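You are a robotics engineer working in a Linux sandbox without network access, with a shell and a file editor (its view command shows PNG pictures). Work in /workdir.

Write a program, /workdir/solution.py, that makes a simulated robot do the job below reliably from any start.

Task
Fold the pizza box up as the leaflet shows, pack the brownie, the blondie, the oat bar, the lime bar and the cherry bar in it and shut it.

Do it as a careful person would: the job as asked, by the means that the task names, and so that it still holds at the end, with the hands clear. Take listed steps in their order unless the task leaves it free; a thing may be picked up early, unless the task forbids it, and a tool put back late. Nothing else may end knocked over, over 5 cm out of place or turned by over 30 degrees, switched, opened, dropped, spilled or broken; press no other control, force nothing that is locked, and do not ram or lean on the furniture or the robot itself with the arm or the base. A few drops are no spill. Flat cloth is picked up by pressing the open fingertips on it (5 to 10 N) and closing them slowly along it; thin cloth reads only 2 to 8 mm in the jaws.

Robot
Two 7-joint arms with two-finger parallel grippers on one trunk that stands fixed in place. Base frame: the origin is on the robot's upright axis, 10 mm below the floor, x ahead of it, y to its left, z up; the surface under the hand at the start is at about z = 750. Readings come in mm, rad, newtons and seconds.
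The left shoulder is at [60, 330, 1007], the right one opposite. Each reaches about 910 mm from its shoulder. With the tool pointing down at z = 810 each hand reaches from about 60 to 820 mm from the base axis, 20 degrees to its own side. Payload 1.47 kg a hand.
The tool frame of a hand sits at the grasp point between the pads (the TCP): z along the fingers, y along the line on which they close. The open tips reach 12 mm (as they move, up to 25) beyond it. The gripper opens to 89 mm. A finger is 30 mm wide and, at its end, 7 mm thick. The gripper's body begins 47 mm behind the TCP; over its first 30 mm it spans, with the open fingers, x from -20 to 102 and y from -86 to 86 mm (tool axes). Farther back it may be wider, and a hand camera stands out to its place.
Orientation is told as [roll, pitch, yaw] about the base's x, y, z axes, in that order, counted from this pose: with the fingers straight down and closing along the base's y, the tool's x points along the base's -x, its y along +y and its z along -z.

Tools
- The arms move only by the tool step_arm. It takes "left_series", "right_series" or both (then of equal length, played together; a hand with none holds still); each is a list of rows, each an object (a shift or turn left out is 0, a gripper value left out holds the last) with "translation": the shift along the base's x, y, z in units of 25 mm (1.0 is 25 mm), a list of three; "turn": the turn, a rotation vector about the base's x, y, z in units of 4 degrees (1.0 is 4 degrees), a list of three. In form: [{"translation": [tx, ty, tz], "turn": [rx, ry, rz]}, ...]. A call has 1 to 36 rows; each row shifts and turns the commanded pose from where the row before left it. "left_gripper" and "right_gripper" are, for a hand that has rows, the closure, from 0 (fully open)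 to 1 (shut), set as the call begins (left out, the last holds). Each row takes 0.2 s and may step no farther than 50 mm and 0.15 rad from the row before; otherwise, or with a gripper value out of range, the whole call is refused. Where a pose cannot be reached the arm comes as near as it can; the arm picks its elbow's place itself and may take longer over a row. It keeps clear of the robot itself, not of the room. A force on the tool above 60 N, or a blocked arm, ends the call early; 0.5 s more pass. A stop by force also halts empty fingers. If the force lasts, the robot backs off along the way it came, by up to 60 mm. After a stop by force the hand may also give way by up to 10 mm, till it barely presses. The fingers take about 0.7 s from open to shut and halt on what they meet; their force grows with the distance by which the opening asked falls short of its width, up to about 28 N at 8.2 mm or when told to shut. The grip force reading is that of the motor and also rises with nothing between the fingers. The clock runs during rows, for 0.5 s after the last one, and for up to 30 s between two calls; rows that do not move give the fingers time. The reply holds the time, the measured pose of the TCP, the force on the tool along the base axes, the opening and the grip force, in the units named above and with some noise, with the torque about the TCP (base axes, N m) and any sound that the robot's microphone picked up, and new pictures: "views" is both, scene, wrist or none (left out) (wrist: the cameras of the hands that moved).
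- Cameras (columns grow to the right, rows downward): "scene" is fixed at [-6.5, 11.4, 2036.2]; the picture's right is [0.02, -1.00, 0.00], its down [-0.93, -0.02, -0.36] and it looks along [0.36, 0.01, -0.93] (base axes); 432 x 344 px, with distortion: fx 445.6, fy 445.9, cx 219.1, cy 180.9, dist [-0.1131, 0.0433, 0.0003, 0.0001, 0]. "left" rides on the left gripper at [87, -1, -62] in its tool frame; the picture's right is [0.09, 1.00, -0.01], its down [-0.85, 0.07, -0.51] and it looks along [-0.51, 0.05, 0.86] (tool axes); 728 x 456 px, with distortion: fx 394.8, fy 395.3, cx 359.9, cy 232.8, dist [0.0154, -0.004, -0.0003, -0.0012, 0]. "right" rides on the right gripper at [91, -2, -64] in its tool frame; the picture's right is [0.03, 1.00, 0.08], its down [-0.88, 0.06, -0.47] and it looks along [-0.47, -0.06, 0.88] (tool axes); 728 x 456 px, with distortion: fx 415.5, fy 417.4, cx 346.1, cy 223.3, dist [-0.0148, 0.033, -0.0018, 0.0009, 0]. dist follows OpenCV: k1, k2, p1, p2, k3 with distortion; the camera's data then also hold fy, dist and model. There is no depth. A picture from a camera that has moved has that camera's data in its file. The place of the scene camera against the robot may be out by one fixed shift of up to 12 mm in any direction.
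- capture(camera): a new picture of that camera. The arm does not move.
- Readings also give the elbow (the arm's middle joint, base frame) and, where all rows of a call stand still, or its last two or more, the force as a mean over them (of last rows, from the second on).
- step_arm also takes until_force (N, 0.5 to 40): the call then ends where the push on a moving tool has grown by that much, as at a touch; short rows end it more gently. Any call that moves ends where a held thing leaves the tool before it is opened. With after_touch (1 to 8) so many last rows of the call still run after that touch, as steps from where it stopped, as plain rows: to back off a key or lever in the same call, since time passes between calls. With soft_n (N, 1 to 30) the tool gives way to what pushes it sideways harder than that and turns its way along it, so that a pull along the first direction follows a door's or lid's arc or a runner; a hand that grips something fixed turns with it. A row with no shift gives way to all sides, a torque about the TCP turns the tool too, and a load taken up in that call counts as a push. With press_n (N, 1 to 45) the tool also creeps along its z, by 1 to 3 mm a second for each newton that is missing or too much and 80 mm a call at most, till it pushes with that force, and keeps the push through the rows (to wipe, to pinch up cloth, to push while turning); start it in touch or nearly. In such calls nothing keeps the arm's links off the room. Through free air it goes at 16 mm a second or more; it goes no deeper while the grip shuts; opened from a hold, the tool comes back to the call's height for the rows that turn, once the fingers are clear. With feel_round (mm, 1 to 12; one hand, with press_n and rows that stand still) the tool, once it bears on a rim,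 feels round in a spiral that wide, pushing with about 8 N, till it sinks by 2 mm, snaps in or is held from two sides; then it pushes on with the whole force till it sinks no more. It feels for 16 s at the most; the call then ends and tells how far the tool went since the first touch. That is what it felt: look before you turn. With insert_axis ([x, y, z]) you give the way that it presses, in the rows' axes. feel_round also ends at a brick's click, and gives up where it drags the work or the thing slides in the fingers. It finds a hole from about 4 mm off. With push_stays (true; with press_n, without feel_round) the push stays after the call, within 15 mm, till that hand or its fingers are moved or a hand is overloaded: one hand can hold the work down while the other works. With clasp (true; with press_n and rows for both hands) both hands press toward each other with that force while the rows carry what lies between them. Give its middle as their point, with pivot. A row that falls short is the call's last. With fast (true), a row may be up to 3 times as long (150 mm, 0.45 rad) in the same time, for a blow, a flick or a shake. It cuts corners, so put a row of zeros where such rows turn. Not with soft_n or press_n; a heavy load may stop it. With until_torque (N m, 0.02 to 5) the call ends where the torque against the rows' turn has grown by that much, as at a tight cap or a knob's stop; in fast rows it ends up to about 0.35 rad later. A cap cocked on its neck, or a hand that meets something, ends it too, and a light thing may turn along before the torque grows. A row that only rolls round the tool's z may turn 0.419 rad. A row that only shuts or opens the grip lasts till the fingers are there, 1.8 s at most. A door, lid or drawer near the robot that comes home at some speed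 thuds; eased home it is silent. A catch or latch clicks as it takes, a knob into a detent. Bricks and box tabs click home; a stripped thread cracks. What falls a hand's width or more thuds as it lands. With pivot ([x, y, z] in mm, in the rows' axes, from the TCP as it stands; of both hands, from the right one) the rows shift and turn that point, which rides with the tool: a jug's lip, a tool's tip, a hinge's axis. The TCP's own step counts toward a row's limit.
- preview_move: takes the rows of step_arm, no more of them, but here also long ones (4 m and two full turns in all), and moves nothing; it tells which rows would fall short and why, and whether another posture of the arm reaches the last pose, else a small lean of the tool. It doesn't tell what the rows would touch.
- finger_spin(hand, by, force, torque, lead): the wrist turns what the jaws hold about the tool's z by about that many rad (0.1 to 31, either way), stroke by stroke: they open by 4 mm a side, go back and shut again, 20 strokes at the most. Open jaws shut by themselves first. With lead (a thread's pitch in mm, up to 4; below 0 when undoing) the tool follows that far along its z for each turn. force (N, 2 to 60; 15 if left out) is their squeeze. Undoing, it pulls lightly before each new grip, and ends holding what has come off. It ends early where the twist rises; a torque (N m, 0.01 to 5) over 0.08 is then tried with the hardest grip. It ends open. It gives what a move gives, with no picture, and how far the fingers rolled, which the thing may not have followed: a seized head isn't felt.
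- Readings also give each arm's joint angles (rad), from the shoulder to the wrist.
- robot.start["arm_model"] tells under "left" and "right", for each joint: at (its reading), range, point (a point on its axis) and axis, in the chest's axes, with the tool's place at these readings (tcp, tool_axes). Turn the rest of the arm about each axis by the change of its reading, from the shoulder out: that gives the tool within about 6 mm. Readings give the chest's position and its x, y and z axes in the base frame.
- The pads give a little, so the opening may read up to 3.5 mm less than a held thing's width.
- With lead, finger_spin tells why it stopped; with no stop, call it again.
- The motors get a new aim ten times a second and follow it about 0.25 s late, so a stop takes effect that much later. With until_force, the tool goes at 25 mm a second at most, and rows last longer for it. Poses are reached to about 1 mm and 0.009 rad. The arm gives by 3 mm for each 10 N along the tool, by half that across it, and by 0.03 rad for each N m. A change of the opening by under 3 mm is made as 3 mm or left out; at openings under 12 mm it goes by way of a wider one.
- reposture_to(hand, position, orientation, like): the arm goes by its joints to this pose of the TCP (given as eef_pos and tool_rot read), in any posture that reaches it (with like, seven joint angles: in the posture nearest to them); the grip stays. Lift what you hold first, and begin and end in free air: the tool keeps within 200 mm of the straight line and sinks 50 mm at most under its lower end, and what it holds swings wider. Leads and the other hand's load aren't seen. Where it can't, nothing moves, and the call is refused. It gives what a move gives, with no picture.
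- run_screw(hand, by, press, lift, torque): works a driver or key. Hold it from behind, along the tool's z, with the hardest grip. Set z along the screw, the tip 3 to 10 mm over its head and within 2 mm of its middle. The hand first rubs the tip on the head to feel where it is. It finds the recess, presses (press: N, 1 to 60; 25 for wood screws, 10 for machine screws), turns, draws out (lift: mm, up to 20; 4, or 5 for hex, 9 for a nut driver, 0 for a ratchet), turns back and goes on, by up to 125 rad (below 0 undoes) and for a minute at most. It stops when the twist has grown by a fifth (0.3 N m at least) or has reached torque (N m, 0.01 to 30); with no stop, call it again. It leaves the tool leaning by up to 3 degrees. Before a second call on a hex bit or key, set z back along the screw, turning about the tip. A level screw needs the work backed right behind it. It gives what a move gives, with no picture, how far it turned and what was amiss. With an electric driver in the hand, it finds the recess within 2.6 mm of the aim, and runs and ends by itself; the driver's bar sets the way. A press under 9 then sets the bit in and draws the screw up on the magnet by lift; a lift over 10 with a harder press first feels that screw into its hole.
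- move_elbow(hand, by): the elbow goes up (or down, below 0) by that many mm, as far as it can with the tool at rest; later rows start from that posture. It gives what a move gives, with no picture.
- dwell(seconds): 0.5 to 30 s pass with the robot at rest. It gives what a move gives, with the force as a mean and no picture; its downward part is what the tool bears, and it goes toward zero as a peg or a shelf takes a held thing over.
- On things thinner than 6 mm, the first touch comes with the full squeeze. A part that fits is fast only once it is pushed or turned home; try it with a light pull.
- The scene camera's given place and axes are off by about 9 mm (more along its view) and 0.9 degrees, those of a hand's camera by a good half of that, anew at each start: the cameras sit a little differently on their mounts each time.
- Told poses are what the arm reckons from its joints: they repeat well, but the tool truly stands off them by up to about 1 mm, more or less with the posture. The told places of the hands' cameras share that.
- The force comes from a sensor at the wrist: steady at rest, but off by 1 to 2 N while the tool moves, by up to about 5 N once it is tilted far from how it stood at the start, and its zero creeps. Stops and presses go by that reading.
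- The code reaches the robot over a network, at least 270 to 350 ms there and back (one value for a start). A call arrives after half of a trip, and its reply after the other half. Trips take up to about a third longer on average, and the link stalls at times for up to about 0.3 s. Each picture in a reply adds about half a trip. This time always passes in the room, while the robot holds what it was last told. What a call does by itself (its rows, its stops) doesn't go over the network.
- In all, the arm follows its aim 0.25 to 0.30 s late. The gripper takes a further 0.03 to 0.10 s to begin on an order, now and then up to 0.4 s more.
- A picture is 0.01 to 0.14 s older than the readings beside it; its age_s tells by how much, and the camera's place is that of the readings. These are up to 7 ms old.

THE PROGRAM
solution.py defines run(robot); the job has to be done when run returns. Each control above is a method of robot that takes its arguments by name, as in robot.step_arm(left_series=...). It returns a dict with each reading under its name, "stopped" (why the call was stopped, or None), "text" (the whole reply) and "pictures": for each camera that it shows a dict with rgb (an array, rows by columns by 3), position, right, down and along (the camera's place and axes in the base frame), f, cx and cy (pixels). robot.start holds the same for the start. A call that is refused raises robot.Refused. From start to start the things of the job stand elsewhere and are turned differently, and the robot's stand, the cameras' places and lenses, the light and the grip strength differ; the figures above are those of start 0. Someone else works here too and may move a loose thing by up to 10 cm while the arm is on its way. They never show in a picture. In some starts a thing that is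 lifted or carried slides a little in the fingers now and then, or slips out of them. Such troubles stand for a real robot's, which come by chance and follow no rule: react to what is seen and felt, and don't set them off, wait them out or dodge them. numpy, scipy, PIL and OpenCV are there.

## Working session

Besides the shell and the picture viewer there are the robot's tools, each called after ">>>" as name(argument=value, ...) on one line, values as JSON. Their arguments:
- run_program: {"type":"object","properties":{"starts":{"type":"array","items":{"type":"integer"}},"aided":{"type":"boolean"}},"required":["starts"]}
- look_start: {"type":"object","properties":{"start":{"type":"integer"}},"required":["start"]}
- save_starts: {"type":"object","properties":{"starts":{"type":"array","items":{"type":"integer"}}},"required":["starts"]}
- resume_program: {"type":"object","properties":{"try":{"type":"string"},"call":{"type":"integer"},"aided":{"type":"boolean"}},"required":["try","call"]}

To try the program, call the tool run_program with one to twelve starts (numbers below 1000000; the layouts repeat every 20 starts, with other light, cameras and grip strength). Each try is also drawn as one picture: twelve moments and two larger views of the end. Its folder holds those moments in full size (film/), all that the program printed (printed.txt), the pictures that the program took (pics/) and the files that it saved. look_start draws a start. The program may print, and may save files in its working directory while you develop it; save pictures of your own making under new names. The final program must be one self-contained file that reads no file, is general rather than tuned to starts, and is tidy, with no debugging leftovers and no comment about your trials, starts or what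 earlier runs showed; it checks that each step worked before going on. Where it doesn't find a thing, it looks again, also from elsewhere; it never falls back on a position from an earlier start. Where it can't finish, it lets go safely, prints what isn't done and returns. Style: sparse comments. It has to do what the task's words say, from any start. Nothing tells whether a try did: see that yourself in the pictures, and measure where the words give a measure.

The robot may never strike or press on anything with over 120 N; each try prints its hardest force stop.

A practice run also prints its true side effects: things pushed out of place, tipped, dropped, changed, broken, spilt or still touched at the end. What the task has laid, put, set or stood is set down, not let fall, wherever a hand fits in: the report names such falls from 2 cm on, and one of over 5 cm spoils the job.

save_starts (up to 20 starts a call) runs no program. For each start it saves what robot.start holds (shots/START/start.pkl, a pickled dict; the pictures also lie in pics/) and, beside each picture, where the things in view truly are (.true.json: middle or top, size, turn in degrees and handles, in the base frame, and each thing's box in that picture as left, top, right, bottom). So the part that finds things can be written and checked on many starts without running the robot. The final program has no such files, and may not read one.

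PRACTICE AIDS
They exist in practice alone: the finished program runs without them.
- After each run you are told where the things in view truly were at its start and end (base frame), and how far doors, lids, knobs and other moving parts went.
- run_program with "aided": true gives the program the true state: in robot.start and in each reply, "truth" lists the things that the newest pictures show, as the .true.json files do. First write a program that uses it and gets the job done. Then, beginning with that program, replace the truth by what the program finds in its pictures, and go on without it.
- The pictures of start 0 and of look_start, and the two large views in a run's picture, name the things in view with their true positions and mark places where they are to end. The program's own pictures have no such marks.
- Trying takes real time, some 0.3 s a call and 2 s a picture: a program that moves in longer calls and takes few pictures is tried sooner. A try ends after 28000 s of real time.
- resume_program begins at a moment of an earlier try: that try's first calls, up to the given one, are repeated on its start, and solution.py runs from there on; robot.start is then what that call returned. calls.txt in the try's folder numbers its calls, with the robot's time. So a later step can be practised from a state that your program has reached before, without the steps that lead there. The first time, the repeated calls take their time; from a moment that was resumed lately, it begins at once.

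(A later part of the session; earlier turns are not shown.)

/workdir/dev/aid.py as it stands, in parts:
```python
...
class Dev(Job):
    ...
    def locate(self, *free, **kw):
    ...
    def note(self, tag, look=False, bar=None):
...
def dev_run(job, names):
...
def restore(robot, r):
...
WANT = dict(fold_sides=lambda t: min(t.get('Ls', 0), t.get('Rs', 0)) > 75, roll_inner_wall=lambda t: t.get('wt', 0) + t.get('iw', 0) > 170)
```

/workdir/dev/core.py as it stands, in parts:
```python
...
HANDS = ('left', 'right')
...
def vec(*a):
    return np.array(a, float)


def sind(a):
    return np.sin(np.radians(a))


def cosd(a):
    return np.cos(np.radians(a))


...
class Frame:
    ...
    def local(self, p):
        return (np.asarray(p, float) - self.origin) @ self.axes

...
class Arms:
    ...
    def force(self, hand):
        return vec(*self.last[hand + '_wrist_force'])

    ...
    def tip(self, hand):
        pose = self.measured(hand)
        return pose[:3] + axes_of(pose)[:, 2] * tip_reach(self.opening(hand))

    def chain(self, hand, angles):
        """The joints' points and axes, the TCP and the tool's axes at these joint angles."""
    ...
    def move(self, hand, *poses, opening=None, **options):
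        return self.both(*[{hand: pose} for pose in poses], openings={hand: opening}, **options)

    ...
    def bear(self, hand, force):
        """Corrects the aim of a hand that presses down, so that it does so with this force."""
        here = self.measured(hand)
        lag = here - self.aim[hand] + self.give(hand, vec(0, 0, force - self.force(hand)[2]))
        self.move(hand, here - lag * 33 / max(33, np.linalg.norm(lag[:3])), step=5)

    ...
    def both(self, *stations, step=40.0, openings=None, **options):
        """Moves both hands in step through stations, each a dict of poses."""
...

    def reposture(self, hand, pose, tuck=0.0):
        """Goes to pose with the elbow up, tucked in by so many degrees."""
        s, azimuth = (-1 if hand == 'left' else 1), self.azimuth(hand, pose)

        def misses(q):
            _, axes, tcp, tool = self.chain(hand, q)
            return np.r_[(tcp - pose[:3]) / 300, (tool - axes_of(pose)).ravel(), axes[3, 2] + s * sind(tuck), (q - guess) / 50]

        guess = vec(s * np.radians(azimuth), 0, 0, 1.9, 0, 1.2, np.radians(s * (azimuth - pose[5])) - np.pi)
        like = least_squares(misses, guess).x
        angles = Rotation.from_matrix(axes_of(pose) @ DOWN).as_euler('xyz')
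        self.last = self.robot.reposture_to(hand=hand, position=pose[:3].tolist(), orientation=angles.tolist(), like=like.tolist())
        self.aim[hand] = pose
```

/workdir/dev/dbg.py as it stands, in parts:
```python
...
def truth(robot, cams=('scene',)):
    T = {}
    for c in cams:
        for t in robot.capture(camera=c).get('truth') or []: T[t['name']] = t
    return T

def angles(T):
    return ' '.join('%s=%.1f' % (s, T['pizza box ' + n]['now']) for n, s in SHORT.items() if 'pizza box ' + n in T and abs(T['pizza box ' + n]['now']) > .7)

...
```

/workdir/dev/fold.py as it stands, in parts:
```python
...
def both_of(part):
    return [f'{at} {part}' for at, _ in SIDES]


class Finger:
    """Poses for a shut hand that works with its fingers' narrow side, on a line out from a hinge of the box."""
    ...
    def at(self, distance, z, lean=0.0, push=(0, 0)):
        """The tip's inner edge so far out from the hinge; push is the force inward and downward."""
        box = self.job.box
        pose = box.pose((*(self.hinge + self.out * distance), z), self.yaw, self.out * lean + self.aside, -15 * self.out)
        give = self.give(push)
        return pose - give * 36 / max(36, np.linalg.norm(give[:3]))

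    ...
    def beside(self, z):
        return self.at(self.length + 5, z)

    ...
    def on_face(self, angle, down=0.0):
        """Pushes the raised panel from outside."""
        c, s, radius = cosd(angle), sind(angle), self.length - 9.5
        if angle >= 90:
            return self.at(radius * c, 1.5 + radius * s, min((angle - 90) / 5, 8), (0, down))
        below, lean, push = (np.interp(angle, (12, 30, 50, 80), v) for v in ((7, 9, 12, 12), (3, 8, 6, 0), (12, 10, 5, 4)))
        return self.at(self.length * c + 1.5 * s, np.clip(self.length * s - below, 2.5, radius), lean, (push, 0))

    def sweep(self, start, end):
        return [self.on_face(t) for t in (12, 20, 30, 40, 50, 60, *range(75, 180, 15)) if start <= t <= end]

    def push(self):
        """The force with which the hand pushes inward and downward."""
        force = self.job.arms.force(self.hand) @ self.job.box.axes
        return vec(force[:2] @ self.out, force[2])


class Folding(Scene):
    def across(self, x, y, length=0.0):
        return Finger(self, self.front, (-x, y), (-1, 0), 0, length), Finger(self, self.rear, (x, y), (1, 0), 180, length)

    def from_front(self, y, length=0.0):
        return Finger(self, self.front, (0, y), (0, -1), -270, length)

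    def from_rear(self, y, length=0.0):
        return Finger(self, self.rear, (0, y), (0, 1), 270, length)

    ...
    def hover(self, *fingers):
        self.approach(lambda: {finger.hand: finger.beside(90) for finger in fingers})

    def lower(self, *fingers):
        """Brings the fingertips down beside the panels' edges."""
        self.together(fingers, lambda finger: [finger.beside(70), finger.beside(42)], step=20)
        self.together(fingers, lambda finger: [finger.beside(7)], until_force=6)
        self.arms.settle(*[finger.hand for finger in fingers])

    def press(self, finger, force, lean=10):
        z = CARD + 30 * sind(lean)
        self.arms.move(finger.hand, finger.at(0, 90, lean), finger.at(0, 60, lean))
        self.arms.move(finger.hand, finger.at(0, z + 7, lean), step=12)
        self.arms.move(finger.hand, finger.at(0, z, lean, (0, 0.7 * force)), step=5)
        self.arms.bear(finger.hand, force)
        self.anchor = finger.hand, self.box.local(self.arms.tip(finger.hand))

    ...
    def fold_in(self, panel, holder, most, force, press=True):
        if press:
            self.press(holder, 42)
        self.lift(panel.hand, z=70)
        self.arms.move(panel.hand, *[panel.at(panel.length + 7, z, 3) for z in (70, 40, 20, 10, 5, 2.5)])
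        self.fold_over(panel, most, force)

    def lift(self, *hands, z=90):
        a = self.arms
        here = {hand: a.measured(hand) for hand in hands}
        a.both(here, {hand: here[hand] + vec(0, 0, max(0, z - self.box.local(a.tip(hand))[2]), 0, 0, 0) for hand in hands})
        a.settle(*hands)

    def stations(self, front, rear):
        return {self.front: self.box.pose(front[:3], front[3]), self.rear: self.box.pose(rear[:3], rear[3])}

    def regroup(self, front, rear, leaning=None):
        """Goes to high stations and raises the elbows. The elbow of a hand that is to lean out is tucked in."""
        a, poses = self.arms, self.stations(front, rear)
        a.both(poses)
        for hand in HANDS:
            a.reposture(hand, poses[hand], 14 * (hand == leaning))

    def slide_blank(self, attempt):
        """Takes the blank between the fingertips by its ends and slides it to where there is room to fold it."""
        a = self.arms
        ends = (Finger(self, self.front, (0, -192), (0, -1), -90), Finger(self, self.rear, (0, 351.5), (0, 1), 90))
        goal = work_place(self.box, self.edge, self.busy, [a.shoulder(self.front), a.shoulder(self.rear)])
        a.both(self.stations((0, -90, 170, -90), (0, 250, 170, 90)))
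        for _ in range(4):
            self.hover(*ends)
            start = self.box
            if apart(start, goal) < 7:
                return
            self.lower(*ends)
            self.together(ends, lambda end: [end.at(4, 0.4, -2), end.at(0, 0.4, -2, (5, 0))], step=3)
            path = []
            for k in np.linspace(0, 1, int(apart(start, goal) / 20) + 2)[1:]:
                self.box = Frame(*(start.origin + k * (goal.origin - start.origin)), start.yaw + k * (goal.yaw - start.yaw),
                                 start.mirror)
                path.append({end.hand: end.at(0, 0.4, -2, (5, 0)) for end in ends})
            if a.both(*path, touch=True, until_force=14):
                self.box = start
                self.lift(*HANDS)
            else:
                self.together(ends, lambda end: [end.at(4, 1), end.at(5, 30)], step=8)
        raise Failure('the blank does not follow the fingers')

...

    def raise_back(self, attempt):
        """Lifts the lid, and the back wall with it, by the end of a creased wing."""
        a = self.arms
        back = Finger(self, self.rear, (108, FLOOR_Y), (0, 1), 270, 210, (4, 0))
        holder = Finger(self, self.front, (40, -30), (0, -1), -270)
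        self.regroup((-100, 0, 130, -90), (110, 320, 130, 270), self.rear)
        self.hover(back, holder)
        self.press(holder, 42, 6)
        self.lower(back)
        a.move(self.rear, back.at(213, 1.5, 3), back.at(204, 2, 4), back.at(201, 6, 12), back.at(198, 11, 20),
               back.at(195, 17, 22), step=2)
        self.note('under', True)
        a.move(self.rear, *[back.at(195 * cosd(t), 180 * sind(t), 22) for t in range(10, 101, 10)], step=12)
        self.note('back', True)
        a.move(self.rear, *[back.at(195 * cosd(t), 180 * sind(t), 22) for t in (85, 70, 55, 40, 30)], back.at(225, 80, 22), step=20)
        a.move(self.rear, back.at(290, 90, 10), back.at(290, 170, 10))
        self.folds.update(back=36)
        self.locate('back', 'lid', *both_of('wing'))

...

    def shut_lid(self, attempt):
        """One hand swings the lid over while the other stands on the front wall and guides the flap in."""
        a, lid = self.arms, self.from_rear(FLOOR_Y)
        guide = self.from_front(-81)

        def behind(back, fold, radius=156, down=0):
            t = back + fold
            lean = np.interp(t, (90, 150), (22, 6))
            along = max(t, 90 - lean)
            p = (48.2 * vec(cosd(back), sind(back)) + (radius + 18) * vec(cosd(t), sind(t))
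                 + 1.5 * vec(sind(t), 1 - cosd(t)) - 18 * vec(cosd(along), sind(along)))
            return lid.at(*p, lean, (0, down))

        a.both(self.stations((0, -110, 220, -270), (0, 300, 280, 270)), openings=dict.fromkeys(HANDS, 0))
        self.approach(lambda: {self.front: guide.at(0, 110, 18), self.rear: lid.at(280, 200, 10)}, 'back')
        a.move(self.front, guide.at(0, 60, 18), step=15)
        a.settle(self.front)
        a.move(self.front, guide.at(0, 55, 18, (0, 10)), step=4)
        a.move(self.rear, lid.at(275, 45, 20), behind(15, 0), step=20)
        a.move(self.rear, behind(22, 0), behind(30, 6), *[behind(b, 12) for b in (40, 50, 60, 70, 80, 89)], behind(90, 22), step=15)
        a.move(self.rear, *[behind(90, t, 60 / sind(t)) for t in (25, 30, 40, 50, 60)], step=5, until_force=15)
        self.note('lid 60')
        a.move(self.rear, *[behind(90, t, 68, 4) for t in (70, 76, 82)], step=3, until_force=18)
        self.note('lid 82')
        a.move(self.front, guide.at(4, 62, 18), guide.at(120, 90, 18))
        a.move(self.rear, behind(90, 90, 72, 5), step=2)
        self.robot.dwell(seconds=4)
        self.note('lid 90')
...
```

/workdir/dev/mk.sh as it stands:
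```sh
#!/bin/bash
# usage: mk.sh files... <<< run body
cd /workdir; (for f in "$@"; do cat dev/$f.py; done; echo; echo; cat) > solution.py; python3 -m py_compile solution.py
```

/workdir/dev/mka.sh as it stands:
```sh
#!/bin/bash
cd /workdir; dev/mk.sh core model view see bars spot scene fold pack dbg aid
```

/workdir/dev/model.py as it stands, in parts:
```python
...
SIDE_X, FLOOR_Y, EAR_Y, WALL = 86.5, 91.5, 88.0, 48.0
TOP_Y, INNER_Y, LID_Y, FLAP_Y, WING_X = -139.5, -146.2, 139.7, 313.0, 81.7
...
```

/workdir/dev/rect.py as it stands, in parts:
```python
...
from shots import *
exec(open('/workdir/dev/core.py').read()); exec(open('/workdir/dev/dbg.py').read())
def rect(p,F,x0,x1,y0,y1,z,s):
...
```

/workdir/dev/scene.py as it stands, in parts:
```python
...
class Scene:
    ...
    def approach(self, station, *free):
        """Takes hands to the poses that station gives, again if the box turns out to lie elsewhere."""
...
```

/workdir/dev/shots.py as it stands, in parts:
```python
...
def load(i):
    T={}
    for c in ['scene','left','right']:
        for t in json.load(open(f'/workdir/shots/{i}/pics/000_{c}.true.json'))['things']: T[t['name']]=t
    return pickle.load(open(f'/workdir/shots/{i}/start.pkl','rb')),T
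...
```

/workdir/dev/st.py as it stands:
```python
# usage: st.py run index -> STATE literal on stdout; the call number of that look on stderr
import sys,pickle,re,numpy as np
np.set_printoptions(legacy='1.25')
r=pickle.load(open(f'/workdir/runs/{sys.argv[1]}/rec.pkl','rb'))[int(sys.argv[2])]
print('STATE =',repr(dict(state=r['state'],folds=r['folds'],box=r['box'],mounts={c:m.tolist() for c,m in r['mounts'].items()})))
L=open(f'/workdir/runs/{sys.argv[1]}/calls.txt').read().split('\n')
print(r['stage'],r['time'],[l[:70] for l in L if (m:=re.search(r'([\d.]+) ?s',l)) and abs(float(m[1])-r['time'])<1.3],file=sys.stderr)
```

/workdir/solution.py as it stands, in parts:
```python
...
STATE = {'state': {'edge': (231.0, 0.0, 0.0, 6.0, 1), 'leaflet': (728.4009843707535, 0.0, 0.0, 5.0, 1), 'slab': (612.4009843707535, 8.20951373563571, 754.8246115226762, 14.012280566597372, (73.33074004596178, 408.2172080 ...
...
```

>>> resume_program(try="083_start21", call=197, aided=true)

```text
start 21: the program ran to its end; ended at 409 s after 17 calls; force stops 0; side effects: bake box is still touched; picture: runs/088_start21/film.png
truly, at the start (base frame, mm): pizza box middle [460.0, -171.0, 744.0], turned 29.0 degrees; brownie middle [628.0, -67.0, 766.0], turned 58.0 degrees; pizza box inside top [459.0, -169.0, 745.0], turned 29.0 degrees; blondie middle [602.0, 72.0, 765.0], turned 26.0 degrees; oat bar middle [655.0, -141.0, 765.0], turned 152.0 degrees; lime bar middle [612.0, 2.0, 766.0], turned 169.0 degrees; cherry bar middle [575.0, 146.0, 766.0], turned 109.0 degrees; pizza box right lid wing middle [438.0, 79.0, 744.0], turned to 0.0 degrees (shut 90.0, open 0.0); pizza box lid flap middle [300.0, 121.0, 744.0], turned to 0.0 degrees (shut 90.0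, open 0.0); pizza box lid middle [351.0, 28.0, 744.0], turned to 0.0 degrees (shut 90.0, open 0.0); pizza box left side middle [362.0, -224.0, 744.0], turned to 0.0 degrees (shut 90.0, open 0.0); pizza box back wall middle [404.0, -69.0, 744.0], turned to -0.0 degrees (shut 90.0, open 0.0); pizza box right back ear middle [501.0, -17.0, 744.0], turned to 0.0 degrees (shut 90.0, open 0.0); pizza box front wall middle [515.0, -272.0, 744.0], turned to -0.0 degrees (shut 90.0, open 0.0); pizza box left back ear middle [307.0, -123.0, 744.0], turned to 0.0 degrees (shut 90.0, open 0.0); pizza box left front ear middle [419.0, -327.0, 744.0], turned to -0.0 degrees (shut 90.0, open 0.0)
truly, at the end (base frame, mm): pizza box middle [392.0, -95.0, 744.0], turned 9.0 degrees; brownie middle [628.0, -67.0, 766.0], turned 58.0 degrees; pizza box inside top [392.0, -93.0, 745.0], turned 9.0 degrees; blondie middle [602.0, 72.0, 765.0], turned 26.0 degrees; oat bar middle [655.0, -141.0, 765.0], turned 152.0 degrees; lime bar middle [612.0, 2.0, 766.0], turned 169.0 degrees; cherry bar middle [575.0, 146.0, 766.0], turned 109.0 degrees; pizza box inner wall middle [405.0, -178.0, 768.0], turned to 86.0 degrees (shut 90.0, open 0.0); pizza box right side middle [477.0, -82.0, 768.0], turned to 91.6 degrees (shut 90.0, open 0.0); pizza box front wall middle [406.0, -185.0, 768.0], turned to 89.4 degrees (shut 90.0, open 0.0); pizza box wall top middle [406.0, -182.0, 792.0], turned to 93.1 degrees (shut 90.0, open 0.0); pizza box right lid wing middle [456.0, 147.0, 751.0], turned to 21.2 degrees (shut 90.0, open 0.0); pizza box lid flap middle [342.0, 234.0, 744.0], turned to 0.1 degrees (shut 90.0, open 0.0); pizza box right back ear middle [438.0, -1.0, 767.0], turned to 94.6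 degrees (shut 90.0, open 0.0); pizza box left side middle [308.0, -108.0, 768.0], turned to 91.6 degrees (shut 90.0, open 0.0); pizza box lid middle [358.0, 129.0, 744.0], turned to -0.0 degrees (shut 90.0, open 0.0)
truly, parts that move: pizza box right lid wing turns from 90 (shut) to 0 (open) degrees: 0 at the start, 0 to 21.4 on the way, 21.2 at the end; pizza box lid flap turns from 90 (shut) to 0 (open) degrees: 0 at the start, 0 to 0.1 on the way, 0.1 at the end; pizza box lid turns from 90 (shut) to 0 (open) degrees: 0 at the start, 0 to 0.4 on the way, -0 at the end; pizza box left side turns from 90 (shut) to 0 (open) degrees: 0 at the start, 0 to 91.6 on the way, 91.6 at the end; pizza box back wall turns from 90 (shut) to 0 (open) degrees: -0 at the start, -0 to -0 on the way, -0 at the end; pizza box right back ear turns from 90 (shut) to 0 (open) degrees: 0 at the start, 0 to 94.6 on the way, 94.6 at the end; pizza box front wall turns from 90 (shut) to 0 (open) degrees: -0 at the start, -0 to 89.4 on the way, 89.4 at the end; pizza box left back ear turns from 90 (shut) to 0 (open) degrees: 0 at the start, 0 to 95.3 on the way, 95.3 at the end
raise_back
  L0 t=392 ok 0.72 moved 2.3 err [-0.6  1.2] -0.1 Ls=92 Rs=92 Rbe=95 fw=89 wt=93 iw=86 Rw=21
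FAILED Failure('stopped in row 13 (left hand): the arm was blocked (forearm on something outside); the commanded pose is now the measured one') [('dev_run', 1300), ('raise_back', 1000), ('move', 138), ('both', 163), ('play', 134)] []
  failed [ 40.  -45.4   4. ] F[0 0 1] [109.1 305.7   4.2] F[ 1  0 -1]  ELBOW 431
```

```bash
cd /workdir && cat > dev/joints.py <<'EOF'
import pickle,numpy as np,glob,sys
np.set_printoptions(precision=2,suppress=True,linewidth=200)
for d in sys.argv[1:]:
  for r in pickle.load(open(glob.glob(f'/workdir/runs/{d}*/rec.pkl')[0],'rb')):
    s=r['shots'][0][1]
    print(d,r['stage'][:9],int(r['time']),np.int32(s['left_eef_pos']),np.array(s['left_tool_rot']),np.array(s['left_joint angles']),np.int32(s['left_elbow']))
EOF
python3 dev/joints.py 086 088; tail -18 runs/088*/calls.txt
```

```text
086 raise_bac 391 [340 278 856] [ 0.    0.   -1.43] [-0.35 -0.55  0.58  2.82  0.4   0.83  1.6 ] [ -38  262 1280]
086 raise_bac 419 [337 285 768] [ 0.   -0.14 -1.44] [-0.31 -0.18  0.5   2.92  0.59  0.4   1.34] [  62  304 1304]
086 raise_bac 430 [384 -33 990] [-0.   -0.38 -1.43] [-0.29 -0.28  0.98  2.22  0.64  0.88  2.05] [  21  272 1297]
086 raise_bac 436 [333 313 934] [ 0.   -0.18 -1.43] [-0.42 -0.72  0.31  2.73  0.42  1.15  1.35] [ -75  251 1260]
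086 fold_flap 447 [348 201 771] [ 0.   -0.14 -1.42] [-0.47 -0.12  0.93  2.82  0.6   0.37  1.61] [  75  291 1302]
086 fold_flap 466 [338 272 772] [ 0.   -0.38 -1.42] [-0.37 -0.16  0.46  2.89  1.01  0.53  0.89] [  68  308 1304]
086 fold_flap 472 [338 272 772] [ 0.   -0.38 -1.42] [-0.37 -0.16  0.46  2.89  1.01  0.53  0.89] [  68  308 1304]
086 fold_flap 478 [346 215 783] [ 0.   -0.14 -1.42] [-0.34 -0.2   0.76  2.85  0.62  0.44  1.57] [  53  289 1302]
086 fold_wing 501 [403 179 771] [-0.   -0.16 -2.99] [-0.2   0.2   0.56  2.47 -0.04  0.65  0.55] [ 164  322 1285]
088 raise_bac 391 [456 244 856] [-0.07  0.01 -1.43] [-0.97  0.01  1.17  2.37  0.02  0.84  1.9 ] [ 112  320 1299]
088 raise_bac 407 [457 235 770] [-0.07 -0.25 -1.42] [-1.01  0.44  1.08  2.48 -0.28  0.49  2.  ] [ 178  431 1261]
197 375.8 s step_arm
198 381.6 s step_arm
199 384.6 s reposture_to
200 386.0 s reposture_to
201 391.9 s step_arm
202 392.2 s capture
203 392.7 s capture
204 393.2 s capture
205 395.0 s step_arm
206 396.6 s step_arm
207 398.7 s step_arm
208 399.9 s step_arm
209 401.6 s step_arm
210 403.8 s step_arm
211 407.1 s step_arm
212 407.4 s capture
213 407.9 s capture
214 408.3 s capture
```

```bash
cd /workdir; python3 - <<'EOF'
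p='dev/core.py'; s=open(p).read()
s=s.replace('''    def reposture(self, hand, pose, tuck=0.0):
        """Goes to pose with the elbow up, tucked in by so many degrees."""''','''    def reposture(self, hand, pose):
        """Goes to pose with the elbow up, where it keeps off whatever stands beside the robot."""''')
s=s.replace('''            _, axes, tcp, tool = self.chain(hand, q)''','''            tcp, tool = self.chain(hand, q)[2:]''').replace("axes[3, 2] + s * sind(tuck)","q[2]")
open(p,'w').write(s)
p='dev/fold.py'; s=open(p).read()
old=s[s.index("    def regroup("):s.index("    def slide_blank(")]
s=s.replace(old,'''    def regroup(self, front, rear):
        """Goes to high stations and raises the elbows, which wander as the hands move."""
        a, poses = self.arms, self.stations(front, rear)
        a.both(poses)
        for hand in HANDS:
            if abs(a.last[hand + '_joint angles'][2]) > 0.1:
                a.reposture(hand, poses[hand])

''').replace("(110, 320, 130, 270), self.rear)","(110, 320, 130, 270))")
open(p,'w').write(s)
EOF
(python3 dev/st.py 083_start21 6; cat <<'EOF'
def run(robot): dev_run(restore(robot, STATE), 'raise_back fold_flap')
EOF
) | dev/mka.sh
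```

```text
raise_back 375.8 ['197 375.8 s step_arm', '198 376.1 s capture', '199 376.6 s capture', '200 377.0 s capture']
```

>>> resume_program(try="083_start21", call=197, aided=true)

```text
start 21: the program ran to its end; ended at 468 s after 53 calls; force stops 0; side effects: bake box lid is still touched; picture: runs/089_start21/film.png
truly, at the start (base frame, mm): pizza box middle [460.0, -171.0, 744.0], turned 29.0 degrees; brownie middle [628.0, -67.0, 766.0], turned 58.0 degrees; pizza box inside top [459.0, -169.0, 745.0], turned 29.0 degrees; blondie middle [602.0, 72.0, 765.0], turned 26.0 degrees; oat bar middle [655.0, -141.0, 765.0], turned 152.0 degrees; lime bar middle [612.0, 2.0, 766.0], turned 169.0 degrees; cherry bar middle [575.0, 146.0, 766.0], turned 109.0 degrees; pizza box right lid wing middle [438.0, 79.0, 744.0], turned to 0.0 degrees (shut 90.0, open 0.0); pizza box lid flap middle [300.0, 121.0, 744.0], turned to 0.0 degrees (shut 90.0, open 0.0); pizza box lid middle [351.0, 28.0, 744.0], turned to 0.0 degrees (shut 90.0, open 0.0); pizza box left side middle [362.0, -224.0, 744.0], turned to 0.0 degrees (shut 90.0, open 0.0); pizza box back wall middle [404.0, -69.0, 744.0], turned to -0.0 degrees (shut 90.0, open 0.0); pizza box right back ear middle [501.0, -17.0, 744.0], turned to 0.0 degrees (shut 90.0, open 0.0); pizza box front wall middle [515.0, -272.0, 744.0], turned to -0.0 degrees (shut 90.0, open 0.0); pizza box left back ear middle [307.0, -123.0, 744.0], turned to 0.0 degrees (shut 90.0, open 0.0); pizza box left front ear middle [419.0, -327.0, 744.0], turned to -0.0 degrees (shut 90.0, open 0.0)
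truly, at the end (base frame, mm): pizza box middle [389.0, -93.0, 747.0], turned 11.0 degrees; brownie middle [628.0, -67.0, 766.0], turned 58.0 degrees; blondie middle [602.0, 72.0, 765.0], turned 26.0 degrees; oat bar middle [655.0, -141.0, 765.0], turned 152.0 degrees; lime bar middle [612.0, 2.0, 766.0], turned 169.0 degrees; cherry bar middle [575.0, 146.0, 766.0], turned 109.0 degrees; pizza box lid middle [344.0, 128.0, 744.0], turned to 0.1 degrees (shut 90.0, open 0.0); pizza box back wall middle [366.0, 20.0, 744.0], turned to 1.8 degrees (shut 90.0, open 0.0); pizza box lid flap middle [324.0, 232.0, 744.0], turned to 0.1 degrees (shut 90.0, open 0.0); pizza box left lid wing middle [247.0, 112.0, 753.0], turned to 27.4 degrees (shut 90.0, open 0.0); pizza box right lid wing middle [440.0, 151.0, 754.0], turned to 32.6 degrees (shut 90.0, open 0.0); pizza box right back ear middle [430.0, 3.0, 767.0], turned to 94.6 degrees (shut 90.0, open 0.0); pizza box left side middle [305.0, -109.0, 771.0], turned to 91.6 degrees (shut 90.0, open 0.0); pizza box right side middle [473.0, -76.0, 771.0], turned to 91.6 degrees (shut 90.0, open 0.0); pizza box inner wall middle [405.0, -176.0, 774.0], turned to 86.0 degrees (shut 90.0, open 0.0); pizza box wall top middle [406.0, -179.0, 798.0], turned to 93.1 degrees (shut 90.0, open 0.0)
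truly, parts that move: pizza box right lid wing turns from 90 (shut) to 0 (open) degrees: 0 at the start, 0 to 63.8 on the way, 32.6 at the end; pizza box lid flap turns from 90 (shut) to 0 (open) degrees: 0 at the start, -9.6 to 0.1 on the way, 0.1 at the end; pizza box lid turns from 90 (shut) to 0 (open) degrees: 0 at the start, -1.3 to 10.2 on the way, 0.1 at the end; pizza box left side turns from 90 (shut) to 0 (open) degrees: 0 at the start, 0 to 91.6 on the way, 91.6 at the end; pizza box back wall turns from 90 (shut) to 0 (open) degrees: -0 at the start, -0 to 78.5 on the way, 1.8 at the end; pizza box right back ear turns from 90 (shut) to 0 (open) degrees: 0 at the start, 0 to 94.6 on the way, 94.6 at the end; pizza box front wall turns from 90 (shut) to 0 (open) degrees: -0 at the start, -0 to 89.4 on the way, 89.4 at the end; pizza box left back ear turns from 90 (shut) to 0 (open) degrees: 0 at the start, 0 to 95.3 on the way, 95.3 at the end
raise_back
  L0 t=390 ok 0.72 moved 2.4 err [-0.8  1.1] -0.2 Ls=92 Rs=92 Rbe=95 fw=89 wt=93 iw=86 Rw=21
  under [ 38.9 -46.6   3.4] F[-1 -1 41] [108.5 303.   10.9] F[2 5 0] lid=4  
  back [ 38.4 -46.9   3.3] F[-2 -2 42] [110.2  72.1 174.7] F[4 1 3] bw=78 lid=10 Rw=64 fl=-10  
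  L3 t=422 ok 0.75 moved 26.5 err [-1.   1.1] -0.1 Lbe=95 bw=29 fl=-1
fold_flap
  lid down [ 39.2 -44.4   3.2] F[-3  0 42] [ -0.1 290.8   6.2] F[ 0  0 -1] lid=-1 Lw=27 Rw=33  
  die [  0.4 192.6  16.1] F[0 0 0] [ -0.1 357.9   6.7] F[ 1 -1 -1] bw=2  
  stamped [ -2.5 190.7   4.1] F[-3  0 44] [ -0.4 358.2   7.1] F[ 1 -1 -1]   
  flat [ -2.4 190.7   4.1] F[-3  0 43] [ -1.4 304.8  17. ] F[0 0 0]
```

```bash
cd /workdir; python3 - <<'EOF'
p='dev/fold.py'; s=open(p).read()
old=s[s.index("    def raise_back(self, attempt):"):s.index("    def shut_lid(self, attempt):")]
new='''    def crease_back(self, attempt):
        """Lifts the lid by the end of a creased wing, so that a finger fits under it afterwards."""
        a = self.arms
        back = Finger(self, self.rear, (108, FLOOR_Y), (0, 1), 270, 210, (4, 0))
        holder = Finger(self, self.front, (25, -30), (0, -1), -270)
        self.regroup((-100, 0, 130, -90), (110, 320, 130, 270))
        self.hover(back, holder)
        self.press(holder, 42, 6)
        self.lower(back)
        a.move(self.rear, back.at(213, 1.5, 3), back.at(204, 2, 4), back.at(201, 6, 12), back.at(198, 11, 20),
               back.at(195, 17, 22), step=2)
        arc = [back.at(195 * cosd(t), 180 * sind(t), 22) for t in (10, 20, 30, 42)]
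        a.move(self.rear, *arc, *arc[-1:] * 7, step=10)
        self.note('wing up')
        a.move(self.rear, *arc[::-1], back.at(230, 25, 22), back.at(280, 70, 10), step=15)
        self.folds.update(back=14)

    def raise_back(self, attempt):
        a, back = self.arms, self.from_rear(FLOOR_Y, 280)
        self.approach(lambda: {self.rear: back.beside(120)}, 'back', *both_of('wing'))
        arc = {t: back.at(250 * cosd(t), 238 * sind(t), 22) for t in (4, 8, 13, *range(20, 101, 10), 103)}
        a.move(self.rear, back.at(280, 50, 22))
        a.move(self.rear, back.at(275, 17, 22), arc[4], arc[8], arc[13], step=6)
        a.move(self.rear, *[arc[t] for t in arc if t > 13], step=15)
        self.note('back', True)
        a.move(self.rear, *[arc[t] for t in range(90, 39, -10)], back.at(280, 150, 10), step=25)
        a.move(self.rear, back.at(280, 250), back.at(140, 250))
        a.move(self.rear, *[back.at(215 * cosd(t) - 30, 7 + 215 * sind(t), 8) for t in (55, 45, 35, 25, 15, *[8] * 12)], step=20)
        self.note('lid down')
        a.move(self.rear, back.at(170, 130, 8), step=15)
        self.lift(self.front, z=110)
        self.folds.update(back=12)

    def fold_flap(self, attempt):
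        """Presses the lid down so that the flap lands on a leaning finger, which then folds it over."""
        a, flap, holder = self.arms, self.from_rear(FLAP_Y, 39), self.from_front(208)
        self.approach(lambda: {self.rear: flap.at(55, 130), self.front: holder.at(10, 130, 10)}, 'back')
        a.move(self.rear, flap.at(60, 60, 22))
        a.move(self.rear, flap.at(50, 20, 22), flap.at(32, 13, 22), step=8)
        self.note('die', True)
        a.move(self.front, holder.at(5, 60, 10), holder.at(0, 20, 10), step=8)
        a.move(self.front, holder.at(0, 8.2, 10, (0, 34)), step=3)
        a.bear(self.front, 44)
        self.note('stamped', True)
        a.move(self.rear, *flap.sweep(30, 135), flap.on_face(138, 4), step=8)
        self.robot.dwell(seconds=1.5)
        self.note('flat', True)
        a.move(self.rear, *flap.sweep(60, 130)[::-1], flap.at(30, 75), step=15)
        self.lift(self.rear, z=140)
        self.lift(self.front, z=140)
        self.folds.update(flap=77)

    def fold_wings(self, attempt):
        wings = self.across(WING_X, 240, 40)
        self.regroup((-140, 100, 140, 0), (140, 280, 140, 180))
        self.approach(lambda: {wing.hand: wing.beside(120) for wing in wings}, 'back', 'flap')
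        for wing, holder in zip(wings, self.across(32, 240)[::-1]):
            self.lift(holder.hand)
            self.fold_in(wing, holder, 170, 10)
        self.lift(*HANDS, z=140)
        self.folds.update(dict.fromkeys(both_of('wing'), 96))
        self.locate('back', 'flap', *both_of('wing'))

'''
s=s.replace(old,new)
s=s.replace("a.both(self.stations((0, -110, 220, -270), (0, 300, 280, 270)), openings=dict.fromkeys(HANDS, 0))","""a.both(self.stations((-100, -60, 200, -90), (100, 300, 200, 200)), openings=dict.fromkeys(HANDS, 0))
        self.regroup((0, -110, 200, -270), (0, 300, 200, 270))""")
s=s.replace("a.move(self.rear, lid.at(275, 45, 20), behind(15, 0), step=20)\n        a.move(self.rear, behind(22, 0),","a.move(self.rear, lid.at(275, 50, 22))\n        a.move(self.rear, lid.at(250, 16, 22), lid.at(213, 16, 22), lid.at(207, 35, 22), step=6)\n        self.note('under')\n        a.move(self.rear, behind(22, 0),")
s=s.replace("guide.at(0, 55, 18, (0, 10))","guide.at(0, 55, 18, (0, 20))")
open(p,'w').write(s)
EOF
python3 - <<'EOF'
import numpy as np
sind=lambda a:np.sin(np.radians(a));cosd=lambda a:np.cos(np.radians(a));vec=lambda *a:np.array(a,float)
def behind(back, fold, radius=156, down=0):
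    t = back + fold
    lean = np.interp(t, (90, 150), (22, 6))
    along = max(t, 90 - lean)
    p = (48.2 * vec(cosd(back), sind(back)) + (radius + 18) * vec(cosd(t), sind(t))
         + 1.5 * vec(sind(t), 1 - cosd(t)) - 18 * vec(cosd(along), sind(along)))
    return p.round(),lean
for a in ((15,0),(22,0),(30,6),(40,12),(60,12),(89,12),(90,22),(90,25,142),(90,60,69),(90,82,68),(90,90,72)): print(a,behind(*a))
EOF
```

```text
(15, 0) (array([208.,  41.]), np.float64(22.0))
(22, 0) (array([200.,  67.]), np.float64(22.0))
(30, 6) (array([177., 110.]), np.float64(22.0))
(40, 12) (array([138., 152.]), np.float64(22.0))
(60, 12) (array([ 74., 191.]), np.float64(22.0))
(89, 12) (array([-27., 203.]), np.float64(19.066666666666666))
(90, 22) (array([-57., 195.]), np.float64(16.133333333333333))
(90, 25, 142) (array([-59., 179.]), np.float64(15.333333333333332))
(90, 60, 69) (array([-59.,  85.]), np.float64(6.0))
(90, 82, 68) (array([-67.,  61.]), np.float64(6.0))
(90, 90, 72) (array([-72.,  51.]), np.float64(6.0))
```

```bash
cd /workdir && (python3 dev/st.py 083_start21 6; cat <<'EOF'
def run(robot): dev_run(restore(robot, STATE), 'crease_back raise_back fold_flap fold_wings shut_lid')
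EOF
) | dev/mka.sh; cat >> dev/aid.py <<'EOF'
WANT.update(fold_flap=lambda t: t.get('fl', 0) > 60, fold_wings=lambda t: min(t.get('Lw', 0), t.get('Rw', 0)) > 80)
EOF
(python3 dev/st.py 083_start21 6; cat <<'EOF'
def run(robot): dev_run(restore(robot, STATE), 'crease_back raise_back fold_flap fold_wings shut_lid')
EOF
) | dev/mka.sh
```

```text
raise_back 375.8 ['197 375.8 s step_arm', '198 376.1 s capture', '199 376.6 s capture', '200 377.0 s capture']
raise_back 375.8 ['197 375.8 s step_arm', '198 376.1 s capture', '199 376.6 s capture', '200 377.0 s capture']
```

>>> resume_program(try="083_start21", call=197, aided=true)

```text
start 21: the program ran to its end; ended at 623 s after 124 calls; force stops 0; side effects: none; picture: runs/090_start21/film.png
truly, at the start (base frame, mm): pizza box middle [460.0, -171.0, 744.0], turned 29.0 degrees; brownie middle [628.0, -67.0, 766.0], turned 58.0 degrees; pizza box inside top [459.0, -169.0, 745.0], turned 29.0 degrees; blondie middle [602.0, 72.0, 765.0], turned 26.0 degrees; oat bar middle [655.0, -141.0, 765.0], turned 152.0 degrees; lime bar middle [612.0, 2.0, 766.0], turned 169.0 degrees; cherry bar middle [575.0, 146.0, 766.0], turned 109.0 degrees; pizza box right lid wing middle [438.0, 79.0, 744.0], turned to 0.0 degrees (shut 90.0, open 0.0); pizza box lid flap middle [300.0, 121.0, 744.0], turned to 0.0 degrees (shut 90.0, open 0.0); pizza box lid middle [351.0, 28.0, 744.0], turned to 0.0 degrees (shut 90.0, open 0.0); pizza box left side middle [362.0, -224.0, 744.0], turned to 0.0 degrees (shut 90.0, open 0.0); pizza box back wall middle [404.0, -69.0, 744.0], turned to -0.0 degrees (shut 90.0, open 0.0); pizza box right back ear middle [501.0, -17.0, 744.0], turned to 0.0 degrees (shut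 90.0, open 0.0); pizza box front wall middle [515.0, -272.0, 744.0], turned to -0.0 degrees (shut 90.0, open 0.0); pizza box left back ear middle [307.0, -123.0, 744.0], turned to 0.0 degrees (shut 90.0, open 0.0); pizza box left front ear middle [419.0, -327.0, 744.0], turned to -0.0 degrees (shut 90.0, open 0.0)
truly, at the end (base frame, mm): pizza box middle [402.0, -153.0, 744.0], turned 9.0 degrees; brownie middle [628.0, -67.0, 766.0], turned 58.0 degrees; pizza box inside top [402.0, -151.0, 745.0], turned 9.0 degrees; oat bar middle [655.0, -141.0, 765.0], turned 152.0 degrees; lime bar middle [612.0, 2.0, 766.0], turned 169.0 degrees; cherry bar middle [575.0, 146.0, 766.0], turned 109.0 degrees; pizza box right lid wing middle [468.0, -71.0, 860.0], turned to 100.7 degrees (shut 90.0, open 0.0); pizza box lid middle [388.0, -66.0, 863.0], turned to 57.6 degrees (shut 90.0, open 0.0); pizza box lid flap middle [396.0, -117.0, 940.0], turned to 79.7 degrees (shut 90.0, open 0.0); pizza box left front ear middle [361.0, -249.0, 767.0], turned to 89.6 degrees (shut 90.0, open 0.0); pizza box wall top middle [417.0, -240.0, 792.0], turned to 93.1 degrees (shut 90.0, open 0.0); pizza box right back ear middle [446.0, -56.0, 767.0], turned to 90.4 degrees (shut 90.0, open 0.0); pizza box front wall middle [417.0, -243.0, 768.0], turned to 89.4 degrees (shut 90.0, open 0.0); pizza box inner wall middle [416.0, -236.0, 768.0], turned to 86.1 degrees (shut 90.0, open 0.0); pizza box left side middle [318.0, -167.0, 768.0], turned to 91.6 degrees (shut 90.0, open 0.0); pizza box left lid wing middle [313.0, -97.0, 860.0], turned to 100.6 degrees (shut 90.0, open 0.0)
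truly, parts that move: pizza box right lid wing turns from 90 (shut) to 0 (open) degrees: 0 at the start, 0 to 172 on the way, 100.7 at the end; pizza box lid flap turns from 90 (shut) to 0 (open) degrees: 0 at the start, 0 to 139.1 on the way, 79.7 at the end; pizza box lid turns from 90 (shut) to 0 (open) degrees: 0 at the start, 0 to 91.5 on the way, 57.6 at the end; pizza box left side turns from 90 (shut) to 0 (open) degrees: 0 at the start, 0 to 91.6 on the way, 91.6 at the end; pizza box back wall turns from 90 (shut) to 0 (open) degrees: -0 at the start, -0 to 90.7 on the way, 54 at the end; pizza box right back ear turns from 90 (shut) to 0 (open) degrees: 0 at the start, 0 to 94.6 on the way, 90.4 at the end; pizza box front wall turns from 90 (shut) to 0 (open) degrees: -0 at the start, -0 to 89.6 on the way, 89.4 at the end; pizza box left back ear turns from 90 (shut) to 0 (open) degrees: 0 at the start, 0 to 95.3 on the way, 90.4 at the end
crease_back
  L0 t=390 ok 0.72 moved 2.9 err [-1.1  1.1] -0.2 Ls=92 Rs=92 Lbe=95 Rbe=95 fw=89 wt=93 iw=86 Rw=21
  wing up [ 21.7 -47.6   3.2] F[-2 -3 43] lid=22  
raise_back
  L1 t=418 ok 0.79 moved 6.8 err [-0.1  0. ] -0.1 bw=5
  back [ 19.6 -43.6   3.2] F[-1 -2 43] bw=85 Lw=27 fl=2  
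  lid down [ 19.7 -43.5   3.2] F[-1 -2 43] [ -0.9 289.   34.5] F[0 0 0] lid=6  
fold_flap
  L3 t=456 ok 0.80 moved 5.0 err [-1.3  0.1] -0.2 bw=4
  die [ -0.3 358.4   6.7] F[ 0 -1 -1]   
  stamped [ -0.7 189.2   3.9] F[ 0  0 43] [ -1.2 359.4   5.8] F[ 0  3 -1] fl=22  
  flat [ -0.7 189.2   3.9] F[ 0  0 43] [ -0.8 304.7  18.7] F[0 1 2] fl=139  
fold_wings
  L7 t=498 ok 0.69 moved 6.7 err [ 0.1 -0.7] -0.9 bw=8 fl=79
  flat [-66.8 239.    4.7] F[-1  1  6] [ 44.6 241.6   4.5] F[-5  1 41] lid=4 Lw=172  
  flat [-49.2 237.2   4. ] F[ 0 -3 41] [ 67.  239.9   4.5] F[ 2 -1  9] Lw=101 Rw=172  
  L10 t=550 ok 0.68 moved 0.8 err [-0.3 -0.1] -0.2 lid=6 Rw=101
shut_lid
  L11 t=566 ok 0.67 moved 1.6 err [-1.7 -0.5] -0.4 
  under [ -1.2 -96.2  48.5] F[-1 -1 16] [ -0.9 313.   29.9] F[ 0 -1 -1]  ELBOW 386 
  lid 60 [ -1.2 -96.3  48.4] F[ 0 -1 16] bw=91 lid=59  
  lid 82 [ -1.1 -96.6  48.3] F[ 0 -1 16] [-1.8 40.4 57.4] F[ 0 -1  1] lid=82 fl=95  
  lid 90 [   0.8 -214.6   84.6] F[0 0 0] [-0.9 35.3 50.3] F[0 0 6] lid=92  
  L12 t=618 ok 0.20 moved 17.3 err [ 2.3 69.1] -1.4 Rbe=90 lid=58 fl=80
  L13 t=622 ok 0.40 moved 4.4 err [ 1.6 -1.5] -0.3 Lfe=90
```

```bash
cd /workdir; tail -24 runs/090*/calls.txt | head -16;  python3 dev/st.py 090_start21 11 >/dev/null; python3 dev/st.py 090_start21 7 > /dev/null;  python3 dev/st.py 090_start21 3 > /dev/null
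```

```text
298 568.9 s step_arm
299 570.7 s step_arm
300 572.4 s step_arm
301 577.1 s step_arm
302 577.4 s capture
303 584.2 s step_arm
304 589.9 s step_arm
305 590.2 s capture
306 593.5 s step_arm
307 593.8 s capture
308 596.4 s step_arm
309 598.5 s step_arm
310 603.3 s dwell
311 603.6 s capture
312 607.9 s step_arm
313 616.8 s step_armshut_lid 565.6 ['294 565.6 s step_arm', '295 565.9 s capture', '296 566.4 s capture', '297 566.8 s capture']
fold_wings 498.2 ['256 498.2 s step_arm', '257 498.5 s capture', '258 498.9 s capture', '259 499.4 s capture']
fold_flap 455.6 ['231 455.6 s step_arm', '232 456.0 s capture', '233 456.4 s capture', '234 456.9 s capture']
```

```bash
cd /workdir && (python3 dev/st.py 090_start21 11; cat <<'EOF'
def run(robot):
    j = restore(robot, STATE); a = j.arms; F = j.box
    f = Finger(j, j.front, (-30, -52), (0, -1), -270); r = Finger(j, j.rear, (30, 55), (0, 1), 270)
    def log(tag):
        a.last = robot.dwell(seconds=0.8); T = truth(robot, ['left', 'right', 'scene'])
        print(tag, F.local(a.tip(j.front)), np.round(a.force(j.front) @ F.axes - f0, 2).tolist(), angles({k: v for k, v in T.items() if k in ('pizza box back wall', 'pizza box lid', 'pizza box lid flap')}))
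    a.move(j.rear, r.at(0, 56, 15, (0, 8)), step=4)
    a.move(j.front, f.at(0, 90, 15)); a.last = robot.dwell(seconds=1); f0 = a.force(j.front) @ F.axes
    log('free')
    a.move(j.front, f.at(0, 58, 15, (0, 38)), step=3); j.note('hard')
    a.move(j.rear, r.at(0, 90, 15), r.at(90, 130, 15), step=10)
    a.move(j.front, f.at(0, 58, 15, (0, 3)), step=3); log('light')
    for z in (58, 60, 63, 67, 72, 78, 72, 67, 63, 60):
        a.move(j.front, f.at(0, z, 15), step=1.5); log('z%d' % z)
EOF
) | dev/mka.sh
```

```text
shut_lid 565.6 ['294 565.6 s step_arm', '295 565.9 s capture', '296 566.4 s capture', '297 566.8 s capture']
```

>>> resume_program(try="090_start21", call=310, aided=true)

```text
start 21: the program ran to its end; ended at 673 s after 65 calls; force stops 0; side effects: none; picture: runs/091_start21/film.png
truly, at the start (base frame, mm): pizza box middle [460.0, -171.0, 744.0], turned 29.0 degrees; brownie middle [628.0, -67.0, 766.0], turned 58.0 degrees; pizza box inside top [459.0, -169.0, 745.0], turned 29.0 degrees; blondie middle [602.0, 72.0, 765.0], turned 26.0 degrees; oat bar middle [655.0, -141.0, 765.0], turned 152.0 degrees; lime bar middle [612.0, 2.0, 766.0], turned 169.0 degrees; cherry bar middle [575.0, 146.0, 766.0], turned 109.0 degrees; pizza box right lid wing middle [438.0, 79.0, 744.0], turned to 0.0 degrees (shut 90.0, open 0.0); pizza box lid flap middle [300.0, 121.0, 744.0], turned to 0.0 degrees (shut 90.0, open 0.0); pizza box lid middle [351.0, 28.0, 744.0], turned to 0.0 degrees (shut 90.0, open 0.0); pizza box left side middle [362.0, -224.0, 744.0], turned to 0.0 degrees (shut 90.0, open 0.0); pizza box back wall middle [404.0, -69.0, 744.0], turned to -0.0 degrees (shut 90.0, open 0.0); pizza box right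 back ear middle [501.0, -17.0, 744.0], turned to 0.0 degrees (shut 90.0, open 0.0); pizza box front wall middle [515.0, -272.0, 744.0], turned to -0.0 degrees (shut 90.0, open 0.0); pizza box left back ear middle [307.0, -123.0, 744.0], turned to 0.0 degrees (shut 90.0, open 0.0); pizza box left front ear middle [419.0, -327.0, 744.0], turned to -0.0 degrees (shut 90.0, open 0.0)
truly, at the end (base frame, mm): pizza box middle [419.0, -58.0, 744.0], turned 9.0 degrees; brownie middle [628.0, -67.0, 766.0], turned 58.0 degrees; pizza box inside top [419.0, -56.0, 745.0], turned 9.0 degrees; blondie middle [602.0, 72.0, 765.0], turned 26.0 degrees; oat bar middle [655.0, -141.0, 765.0], turned 152.0 degrees; lime bar middle [612.0, 2.0, 766.0], turned 169.0 degrees; cherry bar middle [575.0, 146.0, 766.0], turned 109.0 degrees; pizza box lid middle [406.0, 28.0, 863.0], turned to 59.0 degrees (shut 90.0, open 0.0); pizza box wall top middle [433.0, -146.0, 792.0], turned to 93.1 degrees (shut 90.0, open 0.0); pizza box front wall middle [433.0, -149.0, 768.0], turned to 89.4 degrees (shut 90.0, open 0.0); pizza box inner wall middle [432.0, -142.0, 768.0], turned to 86.1 degrees (shut 90.0, open 0.0); pizza box left lid wing middle [331.0, -2.0, 858.0], turned to 100.6 degrees (shut 90.0, open 0.0); pizza box lid flap middle [414.0, -24.0, 938.0], turned to 79.7 degrees (shut 90.0, open 0.0); pizza box right lid wing middle [487.0, 21.0, 858.0], turned to 100.6 degrees (shut 90.0, open 0.0); pizza box left side middle [334.0, -71.0, 768.0], turned to 91.6 degrees (shut 90.0, open 0.0); pizza box back wall middle [404.0, 47.0, 763.0], turned to 53.7 degrees (shut 90.0, open 0.0)
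truly, parts that move: pizza box right lid wing turns from 90 (shut) to 0 (open) degrees: 0 at the start, 0 to 172 on the way, 100.6 at the end; pizza box lid flap turns from 90 (shut) to 0 (open) degrees: 0 at the start, 0 to 139.1 on the way, 79.7 at the end; pizza box lid turns from 90 (shut) to 0 (open) degrees: 0 at the start, 0 to 94.5 on the way, 59 at the end; pizza box left side turns from 90 (shut) to 0 (open) degrees: 0 at the start, 0 to 91.6 on the way, 91.6 at the end; pizza box back wall turns from 90 (shut) to 0 (open) degrees: -0 at the start, -0 to 90.7 on the way, 53.7 at the end; pizza box right back ear turns from 90 (shut) to 0 (open) degrees: 0 at the start, 0 to 94.6 on the way, 91.9 at the end; pizza box front wall turns from 90 (shut) to 0 (open) degrees: -0 at the start, -0 to 90.5 on the way, 89.4 at the end; pizza box left back ear turns from 90 (shut) to 0 (open) degrees: 0 at the start, 0 to 95.3 on the way, 89.7 at the end
free [-30.2 -65.9  86.2] [0.07, -0.21, 0.0] bw=87.7 lid=94.5
  hard [-35.7 -67.8  47.8] F[-4 -1 30] [30.4 70.9 52.6] F[1 0 8] Ls=92 Rs=92 fw=90 wt=93 iw=86 bw=88 lid=94 Lw=101 Rw=101  
light [-31.1 -67.5  52.4] [0.18, -0.13, -0.1] bw=53.7 lid=59.0 fl=79.7
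z58 [-30.3 -67.9  53.7] [0.07, -0.21, -0.2] bw=53.7 lid=59.0 fl=79.7
z60 [-30.3 -68.   55.7] [0.4, -0.06, 0.1] bw=53.7 lid=59.0 fl=79.7
z63 [-30.4 -67.   59. ] [0.08, -0.11, 0.0] bw=53.7 lid=59.0 fl=79.7
z67 [-30.7 -67.1  62. ] [0.45, -0.37, -0.1] bw=53.7 lid=59.0 fl=79.7
z72 [-30.3 -67.1  67.2] [0.4, -0.06, -0.3] bw=53.7 lid=59.0 fl=79.7
z78 [-30.4 -67.3  73.6] [0.2, -0.03, 0.0] bw=53.7 lid=59.0 fl=79.7
z72 [-30.5 -67.3  67.8] [0.17, -0.23, 0.0] bw=53.7 lid=59.0 fl=79.7
z67 [-30.1 -67.5  63. ] [0.18, -0.13, -0.1] bw=53.7 lid=59.0 fl=79.7
z63 [-30.1 -67.5  58.5] [0.11, 0.08, -0.1] bw=53.7 lid=59.0 fl=79.7
z60 [-30.7 -67.1  55.5] [-0.11, -0.08, 0.3] bw=53.7 lid=59.0 fl=79.7
```

```bash
cd /workdir && (python3 dev/st.py 083_start21 6; cat <<'EOF'
def run(robot):
    j = restore(robot, STATE); a = j.arms
    wings = j.across(WING_X, 240, 40); w = wings[0]
    j.lift(*HANDS, z=140)
    j.regroup((-140, 100, 140, 0), (140, 280, 140, 180))
    j.approach(lambda: {wing.hand: wing.beside(120) for wing in wings})
    j.press(j.across(32, 240)[1], 42)
    a.move(w.hand, *[w.at(47, z, 3) for z in (70, 40, 20, 10, 5, 2.5)])
    a.last = robot.dwell(seconds=2); f0 = w.push(); print(f0)
    def log(tag, s=1.5):
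        a.last = robot.dwell(seconds=s); T = truth(robot, [j.rear, j.front])
        print('%s:%.1f/%.1f/%.1f' % (tag, T.get('pizza box left lid wing', {}).get('now', -1), *(w.push() - f0)), end='  ')
    a.move(w.hand, *w.sweep(12, 40), step=8)
    for t in (45, 60, 75, 85, 88, 91):
        a.move(w.hand, w.at(39.7 * cosd(t) + 1.5, 39.7 * sind(t) - 8, 4, (6, 0)), step=3); log('L%d' % t)
    log('wait', 5); log('wait', 5)
    for t in (89, 87, 85, 82, 78, 72, 65, 58, 50, 42, 58, 72, 82, 88, 91):
        a.move(w.hand, w.at(39.7 * cosd(t) + 1.5, 39.7 * sind(t) - 8, 4, (6, 0)), step=3); log('U%d' % t)
EOF
) | dev/mka.sh
```

```text
raise_back 375.8 ['197 375.8 s step_arm', '198 376.1 s capture', '199 376.6 s capture', '200 377.0 s capture']
```

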